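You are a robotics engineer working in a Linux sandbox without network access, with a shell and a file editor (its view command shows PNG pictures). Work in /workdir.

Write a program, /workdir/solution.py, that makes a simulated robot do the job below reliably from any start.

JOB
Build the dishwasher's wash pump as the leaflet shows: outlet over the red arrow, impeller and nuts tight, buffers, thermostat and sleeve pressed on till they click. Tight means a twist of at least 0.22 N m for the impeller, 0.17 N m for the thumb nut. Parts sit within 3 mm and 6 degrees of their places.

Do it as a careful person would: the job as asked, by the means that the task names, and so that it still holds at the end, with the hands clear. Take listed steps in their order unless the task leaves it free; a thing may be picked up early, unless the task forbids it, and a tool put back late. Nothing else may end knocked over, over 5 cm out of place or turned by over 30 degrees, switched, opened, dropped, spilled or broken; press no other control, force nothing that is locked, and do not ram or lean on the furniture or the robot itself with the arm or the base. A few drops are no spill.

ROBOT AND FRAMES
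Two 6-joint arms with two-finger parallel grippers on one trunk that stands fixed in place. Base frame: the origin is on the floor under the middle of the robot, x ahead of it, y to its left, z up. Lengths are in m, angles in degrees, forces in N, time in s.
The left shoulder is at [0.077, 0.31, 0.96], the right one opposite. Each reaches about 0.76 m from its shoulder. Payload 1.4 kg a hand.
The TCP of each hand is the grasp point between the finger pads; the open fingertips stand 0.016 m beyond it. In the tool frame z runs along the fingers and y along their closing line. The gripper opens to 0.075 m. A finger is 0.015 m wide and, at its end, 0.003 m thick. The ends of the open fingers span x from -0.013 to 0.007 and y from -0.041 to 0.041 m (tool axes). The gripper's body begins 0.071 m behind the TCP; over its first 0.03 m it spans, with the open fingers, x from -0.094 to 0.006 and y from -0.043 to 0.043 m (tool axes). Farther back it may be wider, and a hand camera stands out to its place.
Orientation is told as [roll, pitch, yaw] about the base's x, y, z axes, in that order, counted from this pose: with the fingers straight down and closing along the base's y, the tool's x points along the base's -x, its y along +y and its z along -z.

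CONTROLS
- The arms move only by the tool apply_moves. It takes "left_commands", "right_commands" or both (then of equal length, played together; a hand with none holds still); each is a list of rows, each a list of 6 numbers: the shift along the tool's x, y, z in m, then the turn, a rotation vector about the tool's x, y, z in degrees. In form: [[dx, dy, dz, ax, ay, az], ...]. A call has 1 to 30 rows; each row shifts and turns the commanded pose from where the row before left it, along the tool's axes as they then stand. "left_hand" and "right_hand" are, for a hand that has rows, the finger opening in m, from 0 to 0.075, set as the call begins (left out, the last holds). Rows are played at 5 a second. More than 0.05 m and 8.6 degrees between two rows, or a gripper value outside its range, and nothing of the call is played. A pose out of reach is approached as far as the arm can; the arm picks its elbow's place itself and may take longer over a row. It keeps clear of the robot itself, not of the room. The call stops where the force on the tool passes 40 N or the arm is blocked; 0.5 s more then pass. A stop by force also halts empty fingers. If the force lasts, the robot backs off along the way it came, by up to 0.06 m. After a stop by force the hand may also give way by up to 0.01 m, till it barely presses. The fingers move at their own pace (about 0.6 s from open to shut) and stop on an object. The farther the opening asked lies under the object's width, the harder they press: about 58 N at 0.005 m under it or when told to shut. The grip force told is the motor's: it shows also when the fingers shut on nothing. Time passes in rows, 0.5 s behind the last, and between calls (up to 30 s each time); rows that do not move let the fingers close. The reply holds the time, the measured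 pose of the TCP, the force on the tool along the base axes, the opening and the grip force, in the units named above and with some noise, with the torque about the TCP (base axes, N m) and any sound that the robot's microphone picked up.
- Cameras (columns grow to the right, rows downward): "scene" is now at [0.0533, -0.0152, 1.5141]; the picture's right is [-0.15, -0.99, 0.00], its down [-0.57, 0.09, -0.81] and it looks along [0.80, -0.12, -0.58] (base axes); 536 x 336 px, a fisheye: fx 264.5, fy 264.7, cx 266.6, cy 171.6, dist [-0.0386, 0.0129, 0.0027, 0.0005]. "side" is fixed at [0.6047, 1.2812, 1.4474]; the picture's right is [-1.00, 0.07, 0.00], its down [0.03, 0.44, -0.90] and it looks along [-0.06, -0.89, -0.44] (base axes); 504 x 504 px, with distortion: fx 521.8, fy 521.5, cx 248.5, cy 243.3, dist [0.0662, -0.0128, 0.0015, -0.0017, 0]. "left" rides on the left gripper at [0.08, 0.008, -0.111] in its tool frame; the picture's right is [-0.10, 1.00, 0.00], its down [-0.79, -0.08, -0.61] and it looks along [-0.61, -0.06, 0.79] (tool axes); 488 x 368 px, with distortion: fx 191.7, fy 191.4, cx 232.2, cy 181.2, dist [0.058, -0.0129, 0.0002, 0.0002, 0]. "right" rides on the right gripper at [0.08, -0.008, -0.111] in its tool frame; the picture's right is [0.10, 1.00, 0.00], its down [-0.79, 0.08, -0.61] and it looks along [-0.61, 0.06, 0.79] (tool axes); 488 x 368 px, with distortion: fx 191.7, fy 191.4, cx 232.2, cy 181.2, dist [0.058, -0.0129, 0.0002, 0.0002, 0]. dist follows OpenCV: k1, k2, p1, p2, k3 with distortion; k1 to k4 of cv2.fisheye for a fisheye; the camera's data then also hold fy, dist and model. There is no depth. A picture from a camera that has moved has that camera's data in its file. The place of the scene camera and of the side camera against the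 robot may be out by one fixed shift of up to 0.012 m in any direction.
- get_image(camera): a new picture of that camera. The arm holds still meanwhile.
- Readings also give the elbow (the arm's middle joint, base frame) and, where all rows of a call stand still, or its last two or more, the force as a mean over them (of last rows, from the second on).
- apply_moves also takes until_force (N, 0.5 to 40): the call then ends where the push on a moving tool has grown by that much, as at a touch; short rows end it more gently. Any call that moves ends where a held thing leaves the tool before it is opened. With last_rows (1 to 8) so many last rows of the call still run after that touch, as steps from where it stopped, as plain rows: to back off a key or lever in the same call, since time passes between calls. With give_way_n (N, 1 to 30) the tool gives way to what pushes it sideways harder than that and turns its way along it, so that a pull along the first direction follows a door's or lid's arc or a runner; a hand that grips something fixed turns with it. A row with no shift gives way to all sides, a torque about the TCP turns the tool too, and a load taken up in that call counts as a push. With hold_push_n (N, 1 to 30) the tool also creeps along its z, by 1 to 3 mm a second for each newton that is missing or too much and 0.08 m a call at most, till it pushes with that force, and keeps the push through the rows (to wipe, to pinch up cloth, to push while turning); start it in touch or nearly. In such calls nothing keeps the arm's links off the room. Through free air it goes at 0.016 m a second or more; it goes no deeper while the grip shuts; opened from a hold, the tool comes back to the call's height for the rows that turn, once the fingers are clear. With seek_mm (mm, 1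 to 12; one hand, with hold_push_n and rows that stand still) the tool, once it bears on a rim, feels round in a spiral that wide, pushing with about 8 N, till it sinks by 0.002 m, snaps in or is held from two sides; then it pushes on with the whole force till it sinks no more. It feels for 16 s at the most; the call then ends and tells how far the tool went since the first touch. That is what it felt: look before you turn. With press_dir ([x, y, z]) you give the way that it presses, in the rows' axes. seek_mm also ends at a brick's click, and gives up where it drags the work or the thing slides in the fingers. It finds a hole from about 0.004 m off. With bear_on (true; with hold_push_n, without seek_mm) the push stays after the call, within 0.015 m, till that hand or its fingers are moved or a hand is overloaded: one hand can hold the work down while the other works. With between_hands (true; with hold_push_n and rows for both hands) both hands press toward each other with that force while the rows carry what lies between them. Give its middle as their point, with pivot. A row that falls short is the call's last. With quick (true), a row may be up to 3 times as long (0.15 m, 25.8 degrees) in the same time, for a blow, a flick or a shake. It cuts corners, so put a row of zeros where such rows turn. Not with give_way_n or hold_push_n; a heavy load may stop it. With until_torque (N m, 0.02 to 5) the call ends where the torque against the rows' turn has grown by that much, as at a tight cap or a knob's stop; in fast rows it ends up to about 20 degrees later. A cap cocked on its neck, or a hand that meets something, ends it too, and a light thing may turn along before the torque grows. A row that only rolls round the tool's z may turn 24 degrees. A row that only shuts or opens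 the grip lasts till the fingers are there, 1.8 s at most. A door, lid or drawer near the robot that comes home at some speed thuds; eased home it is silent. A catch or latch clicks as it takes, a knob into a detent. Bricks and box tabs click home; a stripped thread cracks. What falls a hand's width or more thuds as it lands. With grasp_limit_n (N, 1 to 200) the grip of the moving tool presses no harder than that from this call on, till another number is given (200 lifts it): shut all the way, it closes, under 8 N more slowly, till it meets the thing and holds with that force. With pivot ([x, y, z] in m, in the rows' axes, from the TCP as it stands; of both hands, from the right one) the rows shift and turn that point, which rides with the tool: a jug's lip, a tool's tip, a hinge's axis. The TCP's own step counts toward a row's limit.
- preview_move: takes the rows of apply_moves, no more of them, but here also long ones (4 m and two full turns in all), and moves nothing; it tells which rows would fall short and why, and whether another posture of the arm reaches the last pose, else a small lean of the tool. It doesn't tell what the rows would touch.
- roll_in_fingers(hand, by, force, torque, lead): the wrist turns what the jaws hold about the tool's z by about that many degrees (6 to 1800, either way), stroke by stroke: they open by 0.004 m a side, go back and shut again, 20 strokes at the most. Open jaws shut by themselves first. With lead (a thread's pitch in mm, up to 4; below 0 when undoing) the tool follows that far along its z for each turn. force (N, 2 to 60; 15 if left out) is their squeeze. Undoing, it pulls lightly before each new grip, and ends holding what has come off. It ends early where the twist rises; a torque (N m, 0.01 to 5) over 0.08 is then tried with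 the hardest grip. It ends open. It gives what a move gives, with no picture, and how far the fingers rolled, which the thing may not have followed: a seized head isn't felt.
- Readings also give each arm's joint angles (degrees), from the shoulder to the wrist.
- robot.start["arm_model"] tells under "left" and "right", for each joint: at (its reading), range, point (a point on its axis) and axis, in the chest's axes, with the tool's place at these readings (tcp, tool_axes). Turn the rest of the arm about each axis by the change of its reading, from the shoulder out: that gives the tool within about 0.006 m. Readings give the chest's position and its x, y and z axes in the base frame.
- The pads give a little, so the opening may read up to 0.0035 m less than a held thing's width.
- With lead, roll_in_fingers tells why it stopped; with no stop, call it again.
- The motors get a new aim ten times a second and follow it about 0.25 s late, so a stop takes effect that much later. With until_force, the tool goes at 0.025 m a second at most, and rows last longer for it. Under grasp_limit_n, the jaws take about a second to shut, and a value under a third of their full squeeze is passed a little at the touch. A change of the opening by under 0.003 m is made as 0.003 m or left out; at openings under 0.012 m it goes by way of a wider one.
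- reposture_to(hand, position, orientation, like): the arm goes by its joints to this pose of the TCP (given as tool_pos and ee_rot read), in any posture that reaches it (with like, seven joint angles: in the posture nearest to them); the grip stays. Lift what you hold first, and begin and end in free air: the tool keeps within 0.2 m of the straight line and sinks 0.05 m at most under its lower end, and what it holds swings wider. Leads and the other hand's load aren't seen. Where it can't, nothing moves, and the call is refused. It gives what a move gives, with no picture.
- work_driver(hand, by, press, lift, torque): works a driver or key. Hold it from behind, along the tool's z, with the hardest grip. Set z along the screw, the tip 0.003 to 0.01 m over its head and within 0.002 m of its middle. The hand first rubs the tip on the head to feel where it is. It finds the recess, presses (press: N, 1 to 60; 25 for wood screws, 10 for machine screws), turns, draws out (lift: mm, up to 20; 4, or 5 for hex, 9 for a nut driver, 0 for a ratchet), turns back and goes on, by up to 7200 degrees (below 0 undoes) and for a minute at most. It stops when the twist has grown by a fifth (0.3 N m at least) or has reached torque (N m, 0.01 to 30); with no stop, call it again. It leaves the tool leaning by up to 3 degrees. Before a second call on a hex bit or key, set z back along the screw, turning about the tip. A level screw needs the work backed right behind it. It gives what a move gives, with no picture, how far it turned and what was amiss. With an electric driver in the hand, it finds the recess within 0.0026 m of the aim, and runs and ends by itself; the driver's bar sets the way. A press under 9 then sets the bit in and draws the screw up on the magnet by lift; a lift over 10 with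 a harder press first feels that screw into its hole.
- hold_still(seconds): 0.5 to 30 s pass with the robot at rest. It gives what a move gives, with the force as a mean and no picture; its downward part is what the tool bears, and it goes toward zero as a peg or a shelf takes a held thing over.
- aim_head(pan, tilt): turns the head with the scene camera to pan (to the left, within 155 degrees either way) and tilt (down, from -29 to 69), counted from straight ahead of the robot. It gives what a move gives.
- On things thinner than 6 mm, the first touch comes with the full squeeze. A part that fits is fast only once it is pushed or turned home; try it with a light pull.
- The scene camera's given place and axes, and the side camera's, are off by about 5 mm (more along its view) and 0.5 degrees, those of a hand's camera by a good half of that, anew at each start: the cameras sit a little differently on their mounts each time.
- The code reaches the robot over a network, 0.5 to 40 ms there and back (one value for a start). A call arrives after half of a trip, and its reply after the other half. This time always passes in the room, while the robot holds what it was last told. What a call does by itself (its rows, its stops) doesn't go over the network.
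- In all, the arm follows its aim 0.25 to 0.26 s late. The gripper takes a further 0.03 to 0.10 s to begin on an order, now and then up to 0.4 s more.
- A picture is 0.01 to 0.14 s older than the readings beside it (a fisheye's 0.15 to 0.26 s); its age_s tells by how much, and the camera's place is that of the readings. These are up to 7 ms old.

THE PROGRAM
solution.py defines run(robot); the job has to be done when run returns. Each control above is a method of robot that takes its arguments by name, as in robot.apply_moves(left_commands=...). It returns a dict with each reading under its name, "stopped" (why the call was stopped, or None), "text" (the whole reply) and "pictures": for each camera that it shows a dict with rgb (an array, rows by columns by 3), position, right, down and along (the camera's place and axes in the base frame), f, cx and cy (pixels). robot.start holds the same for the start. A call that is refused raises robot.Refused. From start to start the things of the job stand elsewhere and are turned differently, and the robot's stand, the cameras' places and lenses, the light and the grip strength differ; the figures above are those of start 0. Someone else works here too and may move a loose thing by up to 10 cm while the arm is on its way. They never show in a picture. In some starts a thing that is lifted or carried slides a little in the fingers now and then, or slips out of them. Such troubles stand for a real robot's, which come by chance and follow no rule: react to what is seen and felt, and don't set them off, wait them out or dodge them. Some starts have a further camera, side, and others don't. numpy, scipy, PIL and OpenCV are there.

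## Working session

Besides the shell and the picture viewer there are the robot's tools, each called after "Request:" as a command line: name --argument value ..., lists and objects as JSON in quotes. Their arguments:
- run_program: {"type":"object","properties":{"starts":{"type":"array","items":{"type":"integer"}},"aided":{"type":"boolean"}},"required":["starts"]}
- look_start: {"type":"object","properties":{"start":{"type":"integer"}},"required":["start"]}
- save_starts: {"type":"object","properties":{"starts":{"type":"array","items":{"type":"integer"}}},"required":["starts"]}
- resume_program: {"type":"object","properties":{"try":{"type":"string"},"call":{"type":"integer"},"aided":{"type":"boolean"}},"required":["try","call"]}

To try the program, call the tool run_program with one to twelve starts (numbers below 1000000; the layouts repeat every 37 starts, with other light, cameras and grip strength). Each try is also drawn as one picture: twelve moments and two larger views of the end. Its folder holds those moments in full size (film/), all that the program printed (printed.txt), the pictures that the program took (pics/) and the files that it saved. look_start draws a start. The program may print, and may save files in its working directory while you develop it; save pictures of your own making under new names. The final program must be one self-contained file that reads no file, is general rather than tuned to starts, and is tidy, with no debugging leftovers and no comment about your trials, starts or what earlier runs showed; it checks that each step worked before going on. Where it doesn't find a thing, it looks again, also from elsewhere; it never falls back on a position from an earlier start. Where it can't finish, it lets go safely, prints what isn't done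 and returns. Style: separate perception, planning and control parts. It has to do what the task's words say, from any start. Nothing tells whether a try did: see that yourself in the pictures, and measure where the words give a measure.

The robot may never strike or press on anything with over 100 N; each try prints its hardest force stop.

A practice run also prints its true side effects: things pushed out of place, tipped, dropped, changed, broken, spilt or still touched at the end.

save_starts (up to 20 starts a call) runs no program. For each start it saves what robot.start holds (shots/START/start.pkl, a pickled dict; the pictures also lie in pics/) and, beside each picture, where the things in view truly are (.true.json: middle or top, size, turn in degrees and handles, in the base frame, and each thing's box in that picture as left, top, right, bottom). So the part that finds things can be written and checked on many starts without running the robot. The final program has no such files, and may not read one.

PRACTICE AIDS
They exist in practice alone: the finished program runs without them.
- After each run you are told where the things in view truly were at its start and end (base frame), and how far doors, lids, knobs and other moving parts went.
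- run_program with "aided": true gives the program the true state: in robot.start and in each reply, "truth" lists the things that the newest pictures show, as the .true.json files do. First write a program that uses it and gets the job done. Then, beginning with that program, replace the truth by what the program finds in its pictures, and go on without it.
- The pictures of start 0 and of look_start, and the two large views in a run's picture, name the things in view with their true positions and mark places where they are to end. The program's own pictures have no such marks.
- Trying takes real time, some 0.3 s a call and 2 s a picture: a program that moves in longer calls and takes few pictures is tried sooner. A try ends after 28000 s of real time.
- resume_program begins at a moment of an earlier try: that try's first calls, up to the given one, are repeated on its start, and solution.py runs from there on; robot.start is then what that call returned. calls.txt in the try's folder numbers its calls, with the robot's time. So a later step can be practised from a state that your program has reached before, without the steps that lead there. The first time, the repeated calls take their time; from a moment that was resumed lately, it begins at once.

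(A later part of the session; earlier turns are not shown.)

```bash
cd /workdir && cat src/i_skills.py | sed -n 1,215p; cat lib.py
```

```text
# =============================================================================================
# Skills: taking, threading, pressing and screwing
# =============================================================================================

LEADING = {'housing': 41.}  # height on a part of the holes that are threaded, if not at its foot
FIRM_PUSH = 34.  # N as read, for what has to click
SNUG = .17  # N m as read, from which a thread no longer runs freely
TIGHT = {'impeller': .22, 'nut': .17}  # N m
HOP = 5.  # height by which the open fingers rise on their way back for the next stroke
SNAGGED = .45  # N m that tell that they have caught on something all the same
WEDGED = 5.  # N of pull that tell that a tray comes up with a part
FRICTION_TORQUE = .16  # N m that the arm's friction may add to a reading


def threading_height(seat):
    """The height under which a part counts as threaded; a long way down is tried out farther."""
    return seat.gate - (3.2 if seat.gate < 25 else 9)


class Builder(Mover):
    """What the hands do with the parts."""

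    def __init__(self, robot):
        super().__init__(robot)
        self.origins = {}  # where on the bench each part was last taken up

    def approach(self, side, thing, grip, opening, leeway=1.):
        """Brings the fingers down to a pose on a thing that rests somewhere.
        False if the thing turns out to lie elsewhere, or so that the pose won't do."""
        world, planned, merit = self.world, self.world.pose(thing), 0

        def miss(height):
            goal = raised(world.pose(thing) @ grip, height)
            return difference(goal @ pose(PINCH), self.tool(side) @ pose(PINCH))

        def correct(height, tries, free):
            urge = np.zeros(6)
            for _ in range(tries):
                twist = miss(height) * (1, 1, 1, free, free, 0)
                if norm(twist[:2]) < leeway and abs(twist[2]) < 1:
                    break
                self.creep(side, transform(self.tool(side), PINCH), twist + urge, free=free)
                stuck = (abs(miss(height)) > .7 * abs(twist)) * (not free)
                urge[:3] = np.clip(((urge + .7 * miss(height)) * stuck)[:3], -6, (6, 6, 0))
                if not free and self.rig.force(side)[2] > 12:
                    break

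        top = transform(planned, thing.shape.cloud)[:, 2].max()
        clear = max(top + 6 - transform(planned @ grip, PINCH)[2], 9)
        for height, move in ((max(HOVER, clear + 9), self.go), (clear, self.slide)):
            move(side, raised(world.pose(thing) @ grip, height), opening=opening)
            merit = max(merit, self.look(side, thing).get(thing, 0))
            moved = difference(world.pose(thing), planned) if thing.parent else np.full(6, np.inf)
            if norm(moved[:3]) > 12 or norm(moved[3:]) > 15 * DEG or thing is world.motor and merit < SEEN:
                return False
        if merit < GONE or not self.planner.still_free(side, thing, grip):
            return False
        correct(clear - 2, 3, True)
        if leeway < 1:
            self.look(side, thing)
            correct(clear - 4, 3, True)
            correct(max(clear - 8, 0), 1, False)
        if miss(0)[2] < -3:
            self.slide(side, pose(miss(0)[:3]) @ self.tool(side), .5, free=False)
        leeway = 1.5
        for tries in (4, 2):
            correct(0, tries, False)
            note('at grip', thing.name, miss(0)[:3], miss(0)[3:] / DEG, self.rig.force(side))
            if miss(0)[2] > -3 and norm(miss(0)[:2]) < 3.5:
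                return True
            if self.rig.force(side)[2] > 8:
                break
        self.give_up_grip(side, thing, 'the fingers do not get to the %s')

    def doubt_grip(self, thing, tool):
        """A grip has not worked: another one is due, and the thing has to be looked at anew."""
        self.planner.failures.append(tool)
        thing.strayed, thing.letdowns = True, thing.letdowns + 1

    def give_up_grip(self, side, thing, message):
        """The fingers have met something unforeseen, so the thing may lie any way up by now."""
        thing.fallen = True
        self.doubt_grip(thing, self.tool(side))
        raise Trouble(message % thing.name)

    def pick(self, side, thing, grip):
        """Takes hold of a thing that rests somewhere. False if it turns out to lie elsewhere."""
        there = self.world.pose(thing)
        hold = hold_for(thing.name, there, grip)
        if not self.approach(side, thing, grip, opening_for(hold), min(1., (opening_for(hold) - hold.width) / 6)):
            self.doubt_grip(thing, there @ grip)
            return False
        if thing.parent is self.world.bench:
            self.origins[thing] = thing.local
        thing.unspin(self.world.relative(self.world.hands[side], thing.parent) @ inverse(grip))
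        self.world.known = {}
        self.take_hold(side, thing)
        return True

    def nip(self, side, hold):
        """Closes the fingers just a little into a piece of rubber; returns their opening."""
        asked = wanted = hold.width - hold.nip
        for retry in range(6):
            if retry:
                self.rig.grip(side, hold.width + 3.5)
            width = self.rig.grip(side, asked, hold.squeeze)
            note('nip', asked, width, self.rig.reply[side + '_finger_force'])
            if abs(width - wanted) < 1:
                break
            asked += .5 * np.sign(wanted - width)
        return width

    def take_hold(self, side, thing):
        """Shuts the fingers on a thing, which centres it between them."""
        world, hand = self.world, self.world.hands[side]
        grip = world.relative(hand, thing)
        hold = hold_for(thing.name, world.pose(thing), grip)
        try:
            width = self.nip(side, hold) if hold.nip else self.rig.grip(side, 0, hold.squeeze)
        except Trouble:
            if hand.opening < hold.width + 1.5:
                hand.width = max(hand.opening, hold.width - 4)
                world.put(thing, hand, inverse(grip), spread(2, 2, 3, 3))
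            self.planner.failures.append(self.tool(side))
            raise
        note('gripped', thing.name, width, self.rig.reply[side + '_finger_force'])
        if not max(hold.width - 7, 1) < width < hold.width + 1.5:
            self.rig.grip(side, opening_for(hold))
            self.give_up_grip(side, thing, 'the fingers did not close on the %s')
        hand.width, thing.letdowns = width, 0
        world.attach(thing, hand)
        world.loosen(thing, np.r_[.4, 2, .2, np.array([2, .5, 2]) * DEG], 6 * DEG)
        if is_endwise(grip):
            return
        if hold.nip:
            thing.shape = thing.shape.squashed(thing.local[1, :3], width / hold.width)
        axis = thing.local[:3, 2]
        level = rotation(np.cross(axis, axis * (1, 0, 1)))
        aside = hold.aside * np.sign(thing.local[1, 3])
        goal = pose(thing.local[:3, 3] * (1, 0, 1) + Y * aside, level @ thing.local[:3, :3])
        world.constrain(thing, hand, goal, [1, 3 if abs(axis[2]) > abs(axis[0]) else 5],
                        np.array([.2 + .02 * hold.aside, (.5 + .05 * hold.aside) * DEG]))

    def take_up(self, side, thing, height):
        """Lifts a gripped thing. One that is wedged on a tray's rim is set back rather than forced."""
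        world, start, rest = self.world, self.tool(side), self.world.relative(thing, self.world.bench)
        on_rim = abs(world.tray_margin(world.place(thing))) < 6 and rest[2, 3] < TRAY_RIM
        self.lift(side, height)
        self.check_hold(side, thing)
        if on_rim and self.rig.force(side)[2] < -WEDGED:
            self.slide(side, start, .5, free=False)
            self.let_go(side, thing, Seat(world.bench, rest))
            thing.fallen = True
            raise Lost('the %s is stuck fast on the rim of its tray' % thing.name)
        world.loosen(thing, SLIDE)
        self.check_hold(side, thing, self.look(side, thing).get(thing, 1))

    def check_hold(self, side, thing, merit=1.):
        """The fingers shut when a part slips out; a lightly nipped one has to be seen."""
        hand = self.world.hands[side]
        if hand.opening < hand.width - 3 or HOLDS[thing.name].nip and merit < GONE * .7:
            raise Slipped('the %s slipped out of the fingers' % thing.name)

    def let_go(self, side, thing, seat):
        """Opens the fingers and leaves a thing where it is on its seat."""
        self.rig.grip(side, min(self.world.hands[side].opening + 10, FULL_OPENING))
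        self.leave(thing, seat)

    def leave(self, thing, seat):
        """From now on a thing rests on its seat."""
        world = self.world
        world.attach(thing, seat.base)
        if seat.base is world.bench:
            world.loosen(thing, spread(1, 4, 5, 1))
            world.constrain(thing, seat.base, seat.local, [2, 3, 4], spread(0, .2, .3, 0)[2:5])
        else:
            if self.height(thing, seat) < -3:  # the fingers have slid on past it
                world.put(thing, seat.base, raised(thing.local, -self.height(thing, seat)), spread(.5, 1, 1, .5))
            world.loosen(thing, spread(1.5, 1, 3, .5))
            goal = raised(self.as_turned(thing, seat).local, self.height(thing, seat))
            world.constrain(thing, seat.base, goal, [0, 1, 3, 4], spread(.8, 0, 1.5, 0)[[0, 1, 3, 4]])

    def as_turned(self, thing, seat):
        """Of a seat's equivalent turns, the one that a thing has now."""
        spin = spin_between(seat.local, self.world.relative(thing, seat.base))
        if thing.shape.folds:
            spin = wrap(spin * thing.shape.folds) / -thing.shape.folds + spin
        return seat._replace(local=seat.local @ turned(Z * spin))

    def offset(self, thing, seat, height=0.):
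        """The twist that would bring a thing to this height over its seat, and the point on the
        thing for which it is told."""
        lead = pose(Z * LEADING.get(thing.name, 0))
        here = self.world.pose(thing) @ lead
        goal = self.world.pose(seat.base) @ self.as_turned(thing, seat).local
        return difference(raised(goal, height) @ lead, here), here[:3, 3]

    def height(self, thing, seat):
        return -self.offset(thing, seat)[0][2]

    def threaded(self, thing, seat):
        """Is a thing on its way down its seat, so that it can't fall off?"""
        twist = self.offset(thing, seat)[0]
        return (norm(twist[:2]) < 5 and norm(twist[3:]) < 15 * DEG
                and -6 < -twist[2] < (seat.clear if seat.drop else threading_height(seat) + 1))

    def tool_over(self, thing, seat, height):
        """The pose of the hand that holds a thing at this height over its seat."""
        return raised(self.world.pose(seat.base) @ seat.local, height) @ inverse(thing.local)

    def lookout_for(self, side, thing, seat, elsewhere=False):
        """Where the other hand can watch a held thing go onto its seat; None if nowhere."""
        tools = [self.tool_over(thing, seat, height) for height in (seat.gate + 3, 0, seat.clear + HOVER)]
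        tools += [self.tool_over(thing, seat._replace(local=seat.local @ turned(Z * share * seat.twist)), 0)
                  for share in (.5, 1)]
import glob,pickle,json,sys,time
for _f in sorted(glob.glob('/workdir/src/[a-y]_*.py'))+['/workdir/src/dev.py']: exec(compile(open(_f).read(),_f,'exec'))
np.set_printoptions(precision=2,suppress=True,linewidth=200)
from geo import start,truth,save,tile,loadpic
def overlay(world,view,things,box=None,f=3,gamma=.7,flip=True,dots=True):
    im=(255*(view.rgb/255)**gamma).astype(np.uint8);W,H=view.size
    F=Fitter(world,view);S=F.sample(things);px=np.concatenate([l[0] for l in F.linearise(S,world.state)]) if S else np.zeros((0,2))
    if flip: im=im[::-1,::-1];px=np.array([W-1,H-1])-px
    if box is None: box=(0,0,W,H)
    x0,y0,x1,y1=box;im=cv2.resize(np.ascontiguousarray(im[y0:y1,x0:x1]),None,fx=f,fy=f,interpolation=cv2.INTER_CUBIC)
    if dots:
        for u in (px-[x0,y0]+.5)*f-.5: cv2.circle(im,(int(u[0]*16),int(u[1]*16)),int(5*f+2),(255,0,255),-1,cv2.LINE_AA,4)
    return im
def readlog(d):
    f=open(f'/workdir/runs/{d}/log.pkl','rb');L=[]
    while True:
        try: L.append(pickle.load(f))
        except EOFError: return L
def plot(series,name='v/a.png',n=3,size=(520,360)):
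    ims=[];C=[(200,0,0),(0,140,0),(0,0,220),(200,120,0),(160,0,160),(0,150,150),(90,90,90)]*3
    for title,sets in series:
        im=np.full((size[1],size[0],3),255,np.uint8);A=np.concatenate([np.c_[x,y] for x,y in sets]);lo,hi=A.min(0),A.max(0)+1e-9
        f=lambda p:((p-lo)/(hi-lo)*(size[0]-40,-(size[1]-50))+(20,size[1]-20)).astype(int)
        z=f(np.zeros(2));cv2.line(im,(0,int(z[1])),(size[0],int(z[1])),(200,200,200));cv2.line(im,(int(z[0]),0),(int(z[0]),size[1]),(200,200,200))
        for (x,y),c in zip(sets,C):
            for p in f(np.c_[x,y]): cv2.circle(im,tuple(map(int,p)),2,c,-1)
        cv2.putText(im,f'{title} x[{lo[0]:.2f},{hi[0]:.2f}] y[{lo[1]:.2f},{hi[1]:.2f}]',(4,16),0,.5,(0,0,0));ims.append(im)
    save(name,tile(ims,n))
NAMES={'wash motor':'motor','slinger ring':'slinger','housing gasket':'gasket','pump housing':'housing','motor capacitor':'capacitor','thumb nut':'nut','inlet sleeve':'sleeve','rubber buffer':'buffer'}
def truth_poses(s):
    out=[]
    for t in truth(s%37):
        n=NAMES.get(t['name'],t['name']);c=np.array(t['centre'])*1000;R=rotation(Z*(t['yaw']+90)*DEG)
        if n=='seal plate': c-=R@[10,0,0]
        if n=='housing': c-=R@[10,-7.5,0]
        out.append((n,c,t))
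    return out
class Replay:
    def __init__(s,L): s.L=L;s.start=L[0][2]
def replay(d):
    L=readlog(d);w=World(L[0][2]);rig=Rig(Replay(L),w)
    def pics():
        for name,kw,r in L[1:]:
            if name!='get_image': rig.take(r);continue
            rig.robot.get_image=lambda camera:r
            yield kw['camera'],rig.picture(kw['camera'])
    return w,rig,pics()
def crop(w,v,th,size=200,dots=True,things=None,margin=1.5,gamma=.7):
    c=transform(w.relative(th,v.camera),th.shape.middle);u=v.project(c)
    r=int(np.clip(np.hypot(th.shape.radius,th.shape.height/2)*margin*v.focal[0]/max(c[2],30),12,170));W,H=v.size
    x,y=int(W-1-u[0]),int(H-1-u[1]);x=int(np.clip(x,r,W-r));y=int(np.clip(y,r,H-r));f=size/(2*r)
    im=(255*(v.rgb/255)**gamma).astype(np.uint8)[::-1,::-1];im=cv2.resize(np.ascontiguousarray(im[y-r:y+r,x-r:x+r]),(size,size),interpolation=cv2.INTER_CUBIC)
    F=Fitter(w,v);S=F.sample(things or [th])
    if dots and S:
        for k,l in enumerate(F.linearise(S,w.state)):
            for p in (np.array([W-1,H-1])-l[0]-[x-r,y-r]+.5)*f-.5: cv2.circle(im,(int(p[0]*16),int(p[1]*16)),14,(255,0,255) if S[k].thing is th else (0,255,255),-1,cv2.LINE_AA,4)
    return im
def lags(d):
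    L=readlog(d);cmd={h:reported_tool(L[0][2],h) for h in SIGN}
    for n,(name,kw,r) in enumerate(L[1:],1):
        if name=='reposture_to': cmd[kw['hand']]=pose(np.array(kw['position'])*1000,Rotation.from_euler('xyz',kw['orientation'],degrees=True).as_matrix()@FINGERS_DOWN)
        if name!='apply_moves': continue
        for h in SIGN:
            if h+'_commands' in kw:
                for row in kw[h+'_commands']: cmd[h]=cmd[h]@pose(np.array(row[:3])*1000,rotation(np.array(row[3:])*DEG))
                yield n,h,cmd[h],r
def looks(d):
    L=readlog(d);f=open(f'/workdir/runs/{d}/looks.pkl','rb');w=World(start(int(d.split('start')[1])%37) if 'pictures' not in L[0][2] or len(L[0][2]['pictures'])<3 else L[0][2])
    while True:
        try: n,cam,wanted,a,b=pickle.load(f)
        except EOFError: return
        b['cov']=a['cov'];yield n,w,(lambda:View(L[n][2]['pictures'][cam],w.cameras[cam])),[w.things[k] for k in wanted],a,b
def show(items,size=260,n=6,name='v/a.png',raw=False,margin=1.5):
    ims=[]
    for d,ns in items:
        for k,w,v,wanted,a,b in looks(d):
            if k in ns and wanted:
                load_world(w,b);v=v();th=wanted[0]
                if th.parent is None: load_world(w,a)
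                if raw: ims.append(crop(w,v,th,size,False,margin=margin))
                ims.append(crop(w,v,th,size,things=w.found(),margin=margin));cv2.putText(ims[-1],f'{d[9:]}:{k}{v.camera.name[0]}',(3,14),0,.5,(255,255,0))
    save(name,tile(ims,n))
def upright(w,v,th,size=300,margin=1.35,dots=True,gamma=.6,things=None):
    # virtual pinhole looking at the part, its axis up
    C=w.relative(th,v.camera);m=transform(C,th.shape.middle);z=m/norm(m);up=C[:3,2]-z*(C[:3,2]@z);up/=norm(up);x=np.cross(z,up);R=np.c_[x,-up,z]
    half=np.hypot(th.shape.radius,th.shape.height/2)*margin/norm(m);g=(np.arange(size)+.5)/size*2-1
    rays=np.stack(np.meshgrid(g*half,g*half,1.),-1)[:,:,0]@R.T*100
    im=(255*(np.clip(v.read(v.rgb,v.project(rays),cv2.INTER_CUBIC),0,255)/255)**gamma).astype(np.uint8)
    if dots:
        for S in Fitter(w,v).sample(things or [th]):
            p=transform(w.relative(S.thing,v.camera),S.points)@R
            for u in (p[:,:2]/p[:,2:]/half+1)/2*size-.5: cv2.circle(im,(int(u[0]*16),int(u[1]*16)),14,(255,0,255) if S.thing is th else (0,255,255),-1,cv2.LINE_AA,4)
    cv2.putText(im,f'{size/2/half/norm(m):.1f}px/mm',(3,size-5),0,.4,(255,255,0))
    return im
def ups(items,size=300,n=4,name='v/a.png',raw=True,dots=True,margin=1.3,gamma=.6):
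    ims=[]
    for d,ns in items:
        for k,w,v,wanted,a,b in looks(d):
            if k in ns and wanted:
                load_world(w,b);v=v();th=wanted[0]
                if th.parent is None: load_world(w,a)
                for o in [False]*raw+[True]*dots: ims.append(upright(w,v,th,size,margin,o,gamma,w.found()))
                cv2.putText(ims[-1],f'{d[9:]}:{k}{v.camera.name[0]}',(3,14),0,.5,(255,255,0))
    save(name,tile(ims,n))
def spot(w,v,base,p,half=14,size=240,dots=False,gamma=.6):
    th=Node.__new__(Node);th.name='x';th.parent=base;th.local=pose(np.subtract(p,(0,0,half/2)));th.slots=w.floor.slots;th.shape=Shape([Tube(0,half*.86,0,half)])
    return upright(w,v,th,size,1,dots,gamma,w.found())
def spots(items,p,half=14,size=240,n=6,dots=False,name='v/a.png'):
    ims=[]
    for d,ns in items:
        for k,w,v,wanted,a,b in looks(d):
            if k in ns:
                load_world(w,b);v=v()
                for o in {False,dots}: ims.append(spot(w,v,w.motor,p,half,size,o))
                cv2.putText(ims[-1],f'{d[9:]}:{k}{v.camera.name[0]}',(3,14),0,.5,(255,255,0))
    if name: save(name,tile(ims,n))
    return ims
def fulls(items,f=1.05,n=3,name='v/a.png',dots=True):
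    ims=[]
    for d,ns in items:
        for k,w,v,wanted,a,b in looks(d):
            if k in ns:
                load_world(w,b);v=v();ims.append(overlay(w,v,w.found(),None,f,dots=dots));cv2.putText(ims[-1],f'{d[9:]}:{k}{v.camera.name[0]}',(3,14),0,.5,(255,255,0))
            if k>=max(ns): break
    save(name,tile(ims,n))

def world_at(d,n):
    last=None
    for k,w,v,wanted,a,b in looks(d):
        if k>n: break
        last=b
    load_world(w,last);return w
def seat_of(w,k):
    step=STEPS[k];base=w.motor if step.base=='motor' else next(t for t in w.parts if t.name==step.base)
    j=Job.__new__(Job);j.world=w;j.fitted=[base];return j.seat_for(step)
```

```bash
cd /workdir && cat src/h_moves.py && sed -n '/def picking/,$p' src/f_plan.py
```

```text
# =============================================================================================
# Skills: moving the hands and looking
# =============================================================================================

JOINT_SETS = [list(joints) for count in range(1, 7) for joints in itertools.combinations(range(6), count)]
# Places over a tray (x, y in the bench's frame, for the left side), distances and turns to look from.
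SURVEY = [(-85, 320, 330, 0), (55, 290, 260, -10), (-110, 420, 240, 15), (-195, 380, 210, 0),
          (-130, 260, 230, -10), (40, 440, 260, 10), (-150, 80, 260, 0), (-30, 300, 210, 30),
          (60, 120, 280, 0), (40, 500, 210, 50), (-150, 150, 210, 50), (110, 150, 210, 0),
          (-150, 380, 210, 0), (110, 380, 210, 0), (-60, 40, 210, -50)]


class Mover:
    """Moves of the hands, and the looks that keep the estimate up to date."""

    def __init__(self, robot):
        self.world = World(robot.start)
        self.rig, self.planner = Rig(robot, self.world), Planner(self.world)

    def tool(self, side):
        return self.world.pose(self.world.hands[side])

    def held(self, side):
        return next((t for t in self.world.things if t.parent is self.world.hands[side]), None)

    def look(self, side, *wanted, seek=False):
        """Takes a picture with a hand's camera; with `seek`, also looks for the lost parts."""
        finder = Finder(self.world, self.rig.picture(side))
        merits = finder.update([thing for thing in wanted if thing.parent is not None])
        if seek:
            finder.find([part for part in self.world.parts if part.parent is None])
        return merits

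    def watch(self, thing, *others):
        """Looks at a thing with each hand's camera that has it in sight; its best merit."""
        merits = [self.look(side, thing, *others).get(thing, 0) for side in SIGN
                  if thing.parent is not None and self.planner.in_sight(side, thing)]
        return max(merits, default=0)

    def slide(self, side, tool, pace=1., free=True, opening=None):
        path = self.planner.straight(side, self.tool(side), tool, pace)
        self.rig.glide({side: path}, free, opening)

    def lift(self, side, height, pace=1.):
        """Straight up toward this height. At the end of the arm's reach the hand leans, or stops short."""
        tips = self.tool(side) @ pose(PINCH)
        across = polar(DEG, bearing(tips[:3, 3] - shoulder(side)) - 90 * DEG)
        for share, lean in itertools.product((1, .75, .5, .25), (0, 3, -3, 7, -7, 12)):
            goal = pose(tips[:3, 3] + Z * height * share, rotation(across * lean) @ tips[:3, :3]) @ pose(-PINCH)
            if self.world.joints_for(side, goal)[1] > -4:
                return self.slide(side, goal, pace)

    def travel(self, side, tool, opening=None):
        """Travels to a pose if there is a free way. True if there was."""
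        path = self.planner.route(side, tool)
        if path is not None:
            self.rig.glide({side: path}, opening=opening)
        return path is not None

    def go(self, side, tool, opening=None):
        """Travels to a pose. If need be the other arm makes way, and this one goes round by its parking place."""
        if not (self.travel(side, tool, opening) or any(
                self.park(hindrance) and self.travel(side, tool, opening)
                for hindrance in (OTHER[side], side, OTHER[side]))):
            raise Crowded('there is no free way for the %s arm' % side)

    def go_both(self, tools, opening=None):
        """Both arms travel, at the same time if their ways keep apart."""
        paths = {side: self.planner.route(side, tool) for side, tool in tools.items()}
        if None not in paths.values() and self.planner.keep_apart(paths):
            return self.rig.glide(paths, opening=opening)
        for side in sorted(tools, key=lambda side: paths[side] is None):
            self.go(side, tools[side], opening)

    @staticmethod
    def parking(side):
        return pose((250, 520 * SIGN[side], 990), hand_axes(35 * DEG * SIGN[side], 15 * DEG))

    def park(self, side):
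        """Takes an arm out of the way, if need be after a step aside. True if it could."""
        sidesteps = [pose((x, y * SIGN[side], z)) @ self.tool(side)
                     for x, y, z in ((0, 90, 20), (-60, 40, 20), (-40, 0, 70), (40, 60, 20))]
        for sidestep in [None] + sidesteps:
            with contextlib.suppress(Crowded):
                if sidestep is None or self.planner.margin(side, [sidestep]) > LEAST_MARGIN and self.travel(side, sidestep):
                    if self.travel(side, self.parking(side)):
                        return True
        return False

    def creep(self, side, point, twist, radius=0., free=True):
        """A small move of a point that rides with the hand, by the joints that make it most
        exactly. The turn about the vertical counts as it shows at the given radius."""
        world, arm = self.world, self.rig.arms[side]
        base, true = world.arm_frame(side), arm.q + world.hands[side].bend(world.state, arm.q)
        slope = np.kron(np.eye(2), base[:3, :3]) @ jacobian(side, true, transform(inverse(base), point))
        weights = np.array([1, 1, .4, 14, 14, radius + 3])
        slope, wanted = slope * weights[:, None], twist * weights
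        options = []
        for joints in JOINT_SETS:
            step = np.zeros(6)
            step[joints] = np.linalg.solve(slope[:, joints].T @ slope[:, joints] + 20 * np.eye(len(joints)),
                                           slope[:, joints].T @ wanted)
            step = np.clip(arm.q + step, np.minimum(JOINT_LOW, arm.q), np.maximum(JOINT_HIGH, arm.q)) - arm.q
            turning_back = step * (arm.aim - arm.q) < 0
            scatter = np.where(turning_back, (.2, .1, .1, .07, .07, .07), .03) * (step != 0) * DEG
            options.append((norm(slope @ step - wanted) ** 2 + norm(norm(slope.T) * scatter) ** 2, step))
        step = min(options, key=lambda option: option[0])[1]
        before = arm.q #DEV
        self.rig.glide({side: [arm.q + step * share for share in ((.7, 1) if twist[2] < -2 else (1,))]}, free)
        note('creep', twist[:3], 'dq', step / DEG, 'miss', (arm.q - before - step) / DEG, (slope @ (arm.q - before) - wanted)[:3] / weights[:3])

    def push(self, side, tool, force, point):
        """Aims at a pose and pushes beyond it with a force that acts at a point of the tool."""
        arm = self.rig.arms[side]
        q = self.world.joints_for(side, tool)[0]
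        lead = lead_for(side, arm.q, force, point)
        aim = q + lead + np.clip(lead + q - arm.q, arm.trail[-1], arm.trail[1])
        self.rig.play({side: [(arm.aim + aim) / 2, aim, aim, aim]})

    def find_bench(self):
        """Takes the arms out of the head's view and finds the trays and the motor."""
        world, rig = self.world, self.rig
        for side in SIGN:
            Fitter(world, View(rig.robot.start['pictures'][side], world.cameras[side])).fit(
                [world.hands[side].fingers])
            rig.settle_aim(side)
        rig.glide({side: self.planner.straight(side, self.tool(side), pose((0, 80 * sign, 10)) @ self.parking(side))
                   for side, sign in SIGN.items()})
        if not any(find_bench(world, view) and Finder(world, view).find_motor() for view in self.head_views()):
            raise Trouble('the bench with the motor is not in sight')

    def head_views(self):
        for pan, tilt in ((0, 62), (0, 50), (25, 55), (-25, 55)):
            yield self.rig.head_picture(pan, tilt)

    def find_motor(self):
        """Makes sure of the motor's place from the head, and looks for it if it has been moved."""
        world = self.world
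        self.go_both({side: self.parking(side) for side in SIGN})
        for view in self.head_views():
            finder, before = Finder(world, view), world.snapshot()
            if finder.merit(world.motor) > SEEN:
                return
            world.restore(before)
            if finder.find_motor():
                return
        raise Lost('the motor is not in sight')

    def survey(self, enough):
        """Looks over the bench from one place after another till `enough` says so. After each
        false find it begins one place farther on."""
        world = self.world
        first = sum(len(part.mirages) for part in world.parts if part.parent is None) % len(SURVEY)
        for x, y, distance, turn in SURVEY[first:] + SURVEY[:first]:
            tools = {side: self.planner.viewpoint(
                side, transform(world.pose(world.bench), (x, y * sign, 0)), distance, turn * sign * DEG)
                for side, sign in SIGN.items()}
            tools = {side: tool for side, tool in tools.items() if tool is not None}
            for group in [tools] if y > 200 else [{side: tool} for side, tool in tools.items()]:
                if group and not enough():
                    self.go_both(group, FULL_OPENING)
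                    for side in group:
                        self.look(side, seek=True)
                    note('survey missing', [p.name for p in world.parts if p.parent is None])

    def inspect(self, side, thing, distance=230., turn=0.):
        """Takes a look at a thing from near by; its merit there."""
        middle = transform(self.world.pose(thing), thing.shape.middle)
        tool = self.planner.viewpoint(side, middle, distance, turn)
        if tool is None:
            return 0
        self.go(side, tool)
        return self.look(side, thing).get(thing, 0)

    def search(self, thing, site, seat):
        """Takes a thing to have fallen at a site, and looks for it on its seat and around there."""
        world = self.world
        near_seat = norm((site - transform(world.pose(seat.base), seat.local[:3, 3]))[:2]) < 30
        site = np.r_[site[:2], world.support_height(site)]
        world.lose(thing)
        for side, turn in itertools.product(sorted(SIGN, key=lambda side: norm(site - shoulder(side))), (-30, 30)):
            tool = self.planner.viewpoint(side, site, 270, turn * DEG)
            if tool is not None and thing.parent is None:
                self.go(side, tool, FULL_OPENING)
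                finder = Finder(world, self.rig.picture(side))
                finder.update()
                if not (near_seat and finder.find_on_seat(thing, seat)):
                    finder.find([thing])
                note('search', thing.name, thing.parent and world.pose(thing)[:3, 2:].T, true_of(thing) if thing.parent else '')

    def examine(self, thing):
        """Looks at a fallen part from several sides to tell which way up it lies."""
        world, rivals, count = self.world, [], 0
        middle = transform(world.pose(thing), thing.shape.middle)
        for side, turn in itertools.product(sorted(SIGN, key=lambda side: norm(middle - shoulder(side))), (-50, 50, 0)):
            tool = self.planner.viewpoint(side, middle, 160, turn * DEG, 20 * DEG)
            if tool is not None:
                self.go(side, tool, FULL_OPENING)
                rivals, count = Finder(world, self.rig.picture(side)).weigh_rests(thing, rivals), count + 1
                decided = len(rivals) < 2 or not GONE < rivals[0][0] < rivals[1][0] + .12
                if count > 3 or count > 1 and decided:
                    break
        thing.fallen, thing.strayed = is_tipped(thing.local), False
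        if count and rivals[0][0] / count < GONE:
            world.disbelieve(thing)
        note('examined', thing.name, thing.parent and world.pose(thing)[:3, 2:].T, true_of(thing) if thing.parent else '')


    def picking(self, side, name, grip, there, obstacles):
        """How good a grip is for taking up a part that rests at this pose; None if it won't do."""
        tool, hold = there @ grip, hold_for(name, there, grip)
        score = self.tool_score(side, tool, opening_for(hold), obstacles, hover_for(name))
        if score is None or obstacles.closing_gap(tool, hold) < 1:
            return None
        points, pieces = transform(there, SHAPES[name].cloud), gripper_pieces(opening_for(hold))
        if min(cloud_gap(points, raised(tool, z), pieces) for z in (0, 8, 16)) < (2 if name == 'motor' else -1.5):
            return None
        failed = sum(norm((tool - other)[:3, 3]) < 25 and abs(tool[:3, 1] @ other[:3, 1]) > .94
                     for other in self.failures)
        return score - self.strain(side, tool) - 6 * failed

    def still_free(self, side, thing, grip):
        """Does a planned grip still do, now that it is better known where the thing rests?"""
        world, there = self.world, self.world.pose(thing)
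        if self.margin(side, [there @ grip]) < 0:
            return False
        return thing.parent is not world.bench or Obstacles(world, world.family(thing)).closing_gap(
            there @ grip, hold_for(thing.name, there, grip)) > .2

    def picks(self, name, there, grips, obstacles, sides=SIGN):
        """For each hand the best of each kind of grip, as plans without a seat."""
        best = {}
        for (kind, grip), side in itertools.product(grips, sides):
            score = self.picking(side, name, grip, there, obstacles)
            if score is not None and ((side, kind) not in best or score > best[side, kind].score):
                best[side, kind] = Plan(score, side, grip, None)
        return list(best.values())

    def placing(self, side, name, grip, seat, obstacles):
        """The best of a seat's equivalent turns for a part held with this grip, and its score."""
        folds, best = SHAPES[name].folds, (None, None)
        if tilt_of(seat.local) > .1 or name == 'motor':
            turns = [0]
        elif folds and seat.base is not self.world.bench:
            turns = np.arange(folds) * 2 * np.pi / folds
        else:
            turns = HEADINGS
        above, rise = self.world.pose(seat.base), seat.clear + 20 - seat.drop
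        for turn in turns:
            local = seat.local @ turned(Z * turn)
            scores = []
            for twist in np.linspace(0, seat.twist, 1 + int(abs(seat.twist) / .5)):
                tool = raised(above @ local @ turned(Z * twist), seat.drop) @ grip
                scores.append(self.tool_score(side, tool, opening_for(HOLDS[name], 4), obstacles, rise, seat.push))
                if scores[-1] is None:
                    break
            if scores[-1] is not None:
                score = min(scores) - self.strain(side, above @ local @ grip)
                if best[0] is None or score > best[0]:
                    best = score, seat._replace(local=local)
        return best

    def transfer(self, thing, there, seat, sides=SIGN):
        """The best way for one hand to bring a part from this pose to a seat, or None."""
        obstacles, plans = Obstacles(self.world, self.world.family(thing)), []
        for pick in self.picks(thing.name, there, grips_on(thing.name, there), obstacles, sides):
            score, chosen = self.placing(pick.side, thing.name, pick.grip, seat, obstacles)
< truncated lines 268-297 >
...  """The angles between which a hand can turn a part on its seat, with a half turn at most."""
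        obstacles, ends = Obstacles(self.world, [thing]), [0., 0.]
        for _, (k, step) in itertools.product(range(17), enumerate((-10 * DEG, 10 * DEG))):
            if ends[1] - ends[0] < 175 * DEG and self.tool_score(
                    side, tool_at(ends[k] + step, 0), opening_for(HOLDS[thing.name], 5), obstacles, 8) is not None:
                ends[k] += step
        return ends

    def free_places(self, thing, towards):
        """Clear, level places on the bench for a part, those nearest to a point first."""
        world = self.world
        grid = np.stack(np.meshgrid(np.arange(TABLE_FRONT, LEAFLET_FOOT, 10.),
                                    np.arange(-450, 451, 10.), 0), -1).reshape(-1, 3)
        grid = grid[grid[:, 0] > TABLE_FRONT + thing.shape.radius + 12]
        spots, radius = transform(world.pose(world.bench), grid), max(thing.shape.radius, thing.shape.height / 2)
        spots[:, 2] = world.support_height(spots)
        others = Obstacles(world, [thing] + world.trays).points[:, :2]
        room = cKDTree(others).query(spots[:, :2])[0] - radius
        free = (room > 12) & (world.motor_margin(spots) < -radius - 12) & (abs(world.tray_margin(spots)) > radius + 14)
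        spots, cost = spots[free], (norm((spots - towards)[:, :2]) - 3 * np.minimum(room, 40))[free]
        while len(spots):
            best = spots[cost.argmin()]
            yield best
            apart = norm(spots - best) > 45
            spots, cost = spots[apart], cost[apart]

    def detour(self, thing, seat):
        """A move to a free place from which the part can go on to its seat, or None."""
        world, there = self.world, self.world.pose(thing)
        ways = resting_ways(thing.name)
        rests = ways[0][::3] if is_lying(there) else ways[-1][:1]
        for towards in ((330, 0, 0), (380, 260, 0), (380, -260, 0)):
            for spot in itertools.islice(self.free_places(thing, towards), 4):
                for rest in rests:
                    local = inverse(world.pose(world.bench)) @ pose(spot) @ rest
                    if is_lying(there):
                        spin = np.arctan2(there[2, 1], there[2, 0]) - np.arctan2(local[2, 1], local[2, 0])
                        local = local @ turned(-Z * spin)
                    plan = self.transfer(thing, there, Seat(world.bench, local))
                    if plan and self.transfer(thing, world.pose(world.bench) @ plan.seat.local, seat):
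                        return plan
        return None

    def setting_down(self, side, grip, opening, release, spots, obstacles):
        """The best seat on the bench for a part that is let go in this way, and its score. A part
        that stays on its side is best laid across the arm, where it is easy to take up again."""
        world, best = self.world, (None, None)
        for (rank, spot), heading in itertools.product(enumerate(spots), HEADINGS):
            there = pose(spot) @ turned(Z * heading) @ release
            score = self.tool_score(side, there @ grip, opening, obstacles, HOVER)
            if score is not None:
                along = abs(there[:3, 2] @ polar(1, bearing(spot - shoulder(side))))
                score -= self.strain(side, there @ grip) + .3 * rank + 4 * along * is_lying(there)
                if best[0] is None or score > best[0]:
                    best = score, Seat(world.bench, inverse(world.pose(world.bench)) @ there)
        return best

    def places_near_arm(self, side, thing, count):
        return list(itertools.islice(self.free_places(thing, (390, 270 * SIGN[side], 0)), count))

    def righting(self, thing):
        """The best way to set a tipped part down nearer to upright or, failing that, at a place
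        where that is easier; None if it can't be taken up at all."""
        there, obstacles = self.world.pose(thing), Obstacles(self.world, [thing])
        picks = self.picks(thing.name, there, righting_grips(thing.name, there), obstacles)
        spots = {side: self.places_near_arm(side, thing, 5) for side in SIGN}
        tilts, now = rest_tilts(thing.name), rest_tilt(thing.name, tilt_of(there))
        opening = opening_for(TIPPED_HOLDS[thing.name])
        for goals, roughest in ((tilts[tilts < now], 8 if is_lying(there) else 40), ([now], 8)):
            ways = [(pick.score / 2 - roughness, pick, release) for pick in picks
                    for roughness, release in releases(thing.name, pick.grip, opening, goals)[:3]
                    if roughness < roughest]
            for score, pick, release in sorted(ways, key=lambda way: -way[0])[:24]:
                seat = self.setting_down(pick.side, pick.grip, opening, release, spots[pick.side], obstacles)[1]
                if seat:
                    return pick._replace(score=score, seat=seat)
        return None

    def rescue(self, thing):
        """The best way to move a part that no usual grip takes to a free place, or None."""
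        name, there, obstacles = thing.name, self.world.pose(thing), Obstacles(self.world, [thing])
        release = grounded(name, pose(-transform(there, thing.shape.middle)) @ there)
        picks = self.picks(name, there, rescue_grips(name, there), obstacles)
        for pick in sorted(picks, key=lambda pick: (there @ pick.grip)[2, 3] / 2 - pick.score)[:6]:
            seat = self.setting_down(pick.side, pick.grip, opening_for(hold_for(name, there, pick.grip)), release,
                                     self.places_near_arm(pick.side, thing, 5), obstacles)[1]
            if seat:
                return pick._replace(seat=seat)
        return None

    def clearing(self, thing):
        """A loose part that lies close to this one, and a plan that moves it away; or None."""
        world = self.world

        def gap(other):
            return norm((world.place(other) - world.place(thing))[:2]) - other.shape.radius - thing.shape.radius

        for other in sorted((part for part in world.parts if part is not thing and part.parent is world.bench
                             and not is_tipped(part.local) and gap(part) < 25), key=gap):
            for spot in itertools.islice(self.free_places(other, world.place(other)), 8):
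                if norm(spot - world.place(thing)) > other.shape.radius + thing.shape.radius + 45:
                    seat = Seat(world.bench, inverse(world.pose(world.bench)) @ pose(spot))
                    plan = self.transfer(other, world.pose(other), seat)
                    if plan:
                        return other, plan
        return None

    def straight(self, side, start, goal, pace=1.):
        """Joint path along a straight line between two true tool poses."""
        solved = [self.world.joints_for(side, between(start, goal, share))
                  for share in stations(rows_between(start, goal) / pace)]
        if min(margin for _, margin in solved) < min(-6, self.world.joints_for(side, start)[1] - 2):
            raise Crowded('a pose is out of reach')
        return [q for q, _ in solved]

    def swing(self, side, start, goal):
        """Joint path on which all joints turn in step."""
        tools = [forward(side, q) for q in np.linspace(start, goal, 7)]
        length = 6 * max(rows_between(a, b) for a, b in zip(tools, tools[1:]))
        return [start + share * (goal - start) for share in stations(length)]

    def arms_gap(self, side, q):
        other = self.world.hands[OTHER[side]]
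        return gap_between(arm_balls(side, q, self.world.hands[side].opening),
                           arm_balls(other.side, other.q, other.opening))

    def keep_apart(self, paths):
        """Do the arms stay clear of each other when they follow their paths together?"""
        if len(paths) < 2:
            return True
        balls = [[arm_balls(side, q, FULL_OPENING) for q in path] for side, path in paths.items()]
        return all(gap_between(*(own[min(k, len(own) - 1)] for own in balls)) > self.arm_gap
                   for k in range(max(map(len, balls))))

    def above(self, side, tool, level):
        """The pose at a higher level over a tool pose, drawn in or out as the arm's reach asks."""
        inward = polar(1, bearing(shoulder(side) - tool[:3, 3]))
        lifted = raised(tool, max(level - tool[2, 3], 0))
        for shift in (0, 10, -10, 20, -20, 35, -35, 50, -50) if level > tool[2, 3] + HOVER else (0,):
            if self.world.joints_for(side, pose(inward * shift) @ lifted)[1] > -4 * (not shift):
                return pose(inward * shift) @ lifted
        return None

    def route(self, side, goal):
        """Joint path up, across and down to a tool pose, as low as is safe; None if none is."""
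        world, hand = self.world, self.world.hands[side]
        unseen = max((part.shape.height for part in world.parts if part.parent is None), default=0)
        start, body, obstacles = world.pose(hand), self.body(side), Obstacles(world, floor=unseen)
        apart = min(self.arm_gap, self.arms_gap(side, hand.q) - 1)
        off_body = min(0, body_gap(side, hand.q) - 1)
        roomiest, ends = (LEAST_GAP + 2, None), [start, goal]
        for level in min(start[2, 3], goal[2, 3]) + np.r_[0:301:25]:
            higher = [self.above(side, end, level) for end in (start, goal)]
            ends = [old if new is None else new for old, new in zip(ends, higher)]
            first, last = (world.joints_for(side, end)[0] for end in ends)
            across, room = np.linspace(first, last, int(2 * rows_between(*ends)) + 2), np.inf
            for q in across[np.argsort(np.arange(len(across)) * .618 % 1)][::-1]:
                room = min(room, obstacles.gap(world.tool_at(side, q), *body))
                if room <= roomiest[0]:
                    break
            else:
                try:
                    up = self.straight(side, start, ends[0]) if ends[0][2, 3] > start[2, 3] else []
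                    down = self.straight(side, ends[1], goal) if ends[1][2, 3] > goal[2, 3] else []
                except Crowded:
                    continue
                path = up + self.swing(side, first, last) + down
                if all(self.arms_gap(side, q) > apart and body_gap(side, q) > off_body for q in path):
                    roomiest = room, path
                    if room > TRAVEL_GAP:
                        break
        return roomiest[1]

    def aimed(self, side, target, distance, heading, lean, ahead=14 * DEG, aside=0., roll=0.):
        """The tool pose in which the hand's camera has the target at the given angles from z."""
        axes = hand_axes(heading, lean) @ rotation(Z * roll)
        sight = axes @ rotation(X * aside) @ rotation(-Y * ahead) @ Z
        return pose(target - distance * sight - axes @ self.world.cameras[side].local[:3, 3], axes)

    def viewpoint(self, side, target, distance, turn=0., least_lean=0.):
        """A pose from which a hand's camera looks at the target as steeply as it can."""
        obstacles, body = Obstacles(self.world), self.body(side)
        heading = .6 * bearing(target - shoulder(side)) + turn
        for farther, lean in itertools.product((0, 50, 100), np.arange(least_lean, 62 * DEG, 5 * DEG)):
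            tool = self.aimed(side, target, distance + farther, heading, lean)
            if self.margin(side, [tool]) > 8 and obstacles.gap(tool, *body) > 25:
                return tool
        return None

    def lookout(self, side, thing, tools, elsewhere=False):
        """A pose from which one hand watches what the other holds, if asked not from where it is.
        `tools` are the poses that the other hand takes in its work, the most delicate one first."""
        world, worker = self.world, self.world.hands[OTHER[side]]
        joints = [world.joints_for(worker.side, tool)[0] for tool in tools]
        balls = np.concatenate([arm_balls(worker.side, q, worker.opening + 10) for q in joints])
        there = tools[0] @ inverse(world.pose(worker)) @ world.pose(thing)
        target = there[:3, 3]
        own_sight = target - transform(tools[0], world.cameras[worker.side].local[:3, 3])
        radial, now = bearing(target - shoulder(side)), world.pose(world.hands[side])
        choices = [(now, 1.15)] + [
            (self.aimed(side, target, distance, radial + turn * DEG, lean * DEG, 8 * DEG,
                        aside * DEG, roll * DEG), 1.)
            for distance, turn, lean, (aside, roll) in itertools.product(
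                (175, 210, 250, 310), range(-75, 76, 25), (25, 42, 58),
                ((0, 0), (30, 0), (-30, 0), (0, 60), (0, -60)))]
        ranked, sight_now = [], target - world.place(world.cameras[side])
        for tool, bonus in choices:
            q, margin = world.joints_for(side, tool)
            if margin > 6 and gap_between(arm_balls(side, q, FULL_OPENING), np.r_[balls, TRUNK[:1]]) > self.arm_gap + 8:
                sight = target - transform(tool, world.cameras[side].local[:3, 3])
                if not elsewhere or sine_between(sight, sight_now) > .35:
                    ranked.append((bonus * sine_between(sight, own_sight) * 200 / norm(sight), tool))
        obstacles, pieces, best = Obstacles(world), gripper_pieces(FULL_OPENING), (.15, None)
        for score, tool in sorted(ranked, key=lambda r: -r[0]):
            if score > best[0] and self.margin(side, [tool]) > 6 and obstacles.gap(tool, pieces) > 20:
                camera = tool @ world.cameras[side].local
                shown = self.share_shown(thing.shape, there, camera, [
                    (tools[0], gripper_pieces(worker.opening)), (tool, gripper_pieces(FULL_OPENING, False))])
                best = max(best, (score * shown, tool), key=lambda r: r[0])
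        return best[1]

    def in_sight(self, side, thing):
        """Would a hand's camera show a thing well from where it is?"""
        world = self.world
        camera = world.pose(world.cameras[side])
        grippers = [(world.pose(hand), gripper_pieces(hand.opening, hand.side != side))
                    for hand in world.hands.values()]
        return (norm(world.place(thing) - camera[:3, 3]) < 370
                and self.share_shown(thing.shape, world.pose(thing), camera, grippers) > .15)

    @staticmethod
    def share_shown(shape, there, camera, grippers):
        """How much of a part's edges a camera would see past the grippers."""
        eye = transform(inverse(there), camera[:3, 3])
        points = shape.edges(eye, .02)[0]
        points = transform(there, points[~shape.hides(points, eye)])
        seen = transform(inverse(camera), points)
        shown = np.all(abs(seen[:, :2]) < seen[:, 2:] * (1.05, .82), axis=1)
        for tool, pieces in grippers:
            for hull, shift in pieces:
                local = shift @ inverse(tool)
                shown &= ~hull.hides(transform(local, points), transform(local, camera[:3, 3]), .8)
        return shown.mean()
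```

```bash
cd /workdir && for s in 148 152 159 164 183 155 161 179 156 162; do echo "== $s"; grep -a "TROUBLE" runs/029_start$s/notes.txt | cut -c1-150; tail -n 1 runs/029_start$s/notes.txt | cut -c1-120; done
```

```text
== 148
 127  157.7 TROUBLE the buffer is not where it seemed to be
 145  196.5 TROUBLE the buffer is not where it seemed to be
 158  223.9 TROUBLE the buffer is not where it seemed to be
 174  256.9 TROUBLE the buffer is not where it seemed to be
 189  288.7 TROUBLE the buffer is not where it seemed to be
 202  315.3 TROUBLE the buffer is not where it seemed to be
 582  747.8 TROUBLE stopped in row 3 (left hand): the held thing left the tool; the commanded pose is now the measured one
 990 1253.6 TROUBLE stopped in row 4 (left hand): the held thing left the tool; the commanded pose is now the measured one
1014 1284.2 TROUBLE stopped in row 3 (left hand): the held thing left the tool; the commanded pose is now the measured one
1473 1865.8 END 5724.69 237.70
== 152
 457  527.2 TROUBLE the fingers do not get to the gasket
 731  806.3 TROUBLE the fingers did not close on the nut
 916 1117.9 TROUBLE stopped in row 4 (right hand): the held thing left the tool; the commanded pose is now the measured one
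 938 1149.5 TROUBLE stopped in row 3 (left hand): the held thing left the tool; the commanded pose is now the measured one
1099 1384.4 TROUBLE no hand can bring the thermostat to its place
1311 1612.6 END 5520.46 188.81
== 159
1052 1298.5 TROUBLE no hand can bring the thermostat to its place
1304 1564.2 END 4851.32 195.01
== 164
  72   94.8 TROUBLE a move fell short
 234  268.0 TROUBLE stopped in row 2 (left hand): the force on the tool passed its limit at 40 N (the readings are from after the stop); the commanded
1150 1424.7 TROUBLE stopped in row 4 (left hand): the held thing left the tool; the commanded pose is now the measured one
1193 1481.0 TROUBLE no hand can bring the thermostat to its place
1405 1711.9 END 5937.00 203.07
== 183
 313  373.8 TROUBLE stopped in row 1 (left hand): the force on the tool passed its limit at 40 N (the readings are from after the stop); the commanded
 341  405.3 TROUBLE stopped in row 1 (left hand): the force on the tool passed its limit at 40 N (the readings are from after the stop); the commanded
 930 1127.3 TROUBLE the fingers did not close on the nut
1321 1720.3 END 5687.67 409.33
== 155
1264 1612.3 END 5184.45 197.19
== 161
 220  246.3 TROUBLE the slinger slipped out of the fingers
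1073 1324.3 TROUBLE no hand can bring the thermostat to its place
1090 1359.7 TROUBLE the fingers did not close on the thermostat
1113 1394.5 TROUBLE the fingers did not close on the thermostat
1326 1609.5 END 5658.45 206.24
== 179
 820  977.0 TROUBLE the fingers do not get to the nut
 974 1211.4 TROUBLE the nut is not to be found
 989 1252.5 TROUBLE the nut is not where it seemed to be
1010 1312.3 TROUBLE the nut is not where it seemed to be
1030 1358.3 TROUBLE the nut is not where it seemed to be
1062 1422.1 TROUBLE the fingers did not close on the nut
1385 1831.6 END 5634.51 266.41
== 156
 288  397.4 TROUBLE stopped in row 2 (left hand): the held thing left the tool; the commanded pose is now the measured one
 309  419.1 TROUBLE stopped in row 2 (left hand): the held thing left the tool; the commanded pose is now the measured one
1033 1265.2 TROUBLE stopped in row 4 (right hand): the held thing left the tool; the commanded pose is now the measured one
1488 1877.2 END 5838.51 206.93
== 162
 936 1126.9 TROUBLE stopped in row 4 (right hand): the held thing left the tool; the commanded pose is now the measured one
1293 1571.4 END 5165.71 198.02
```

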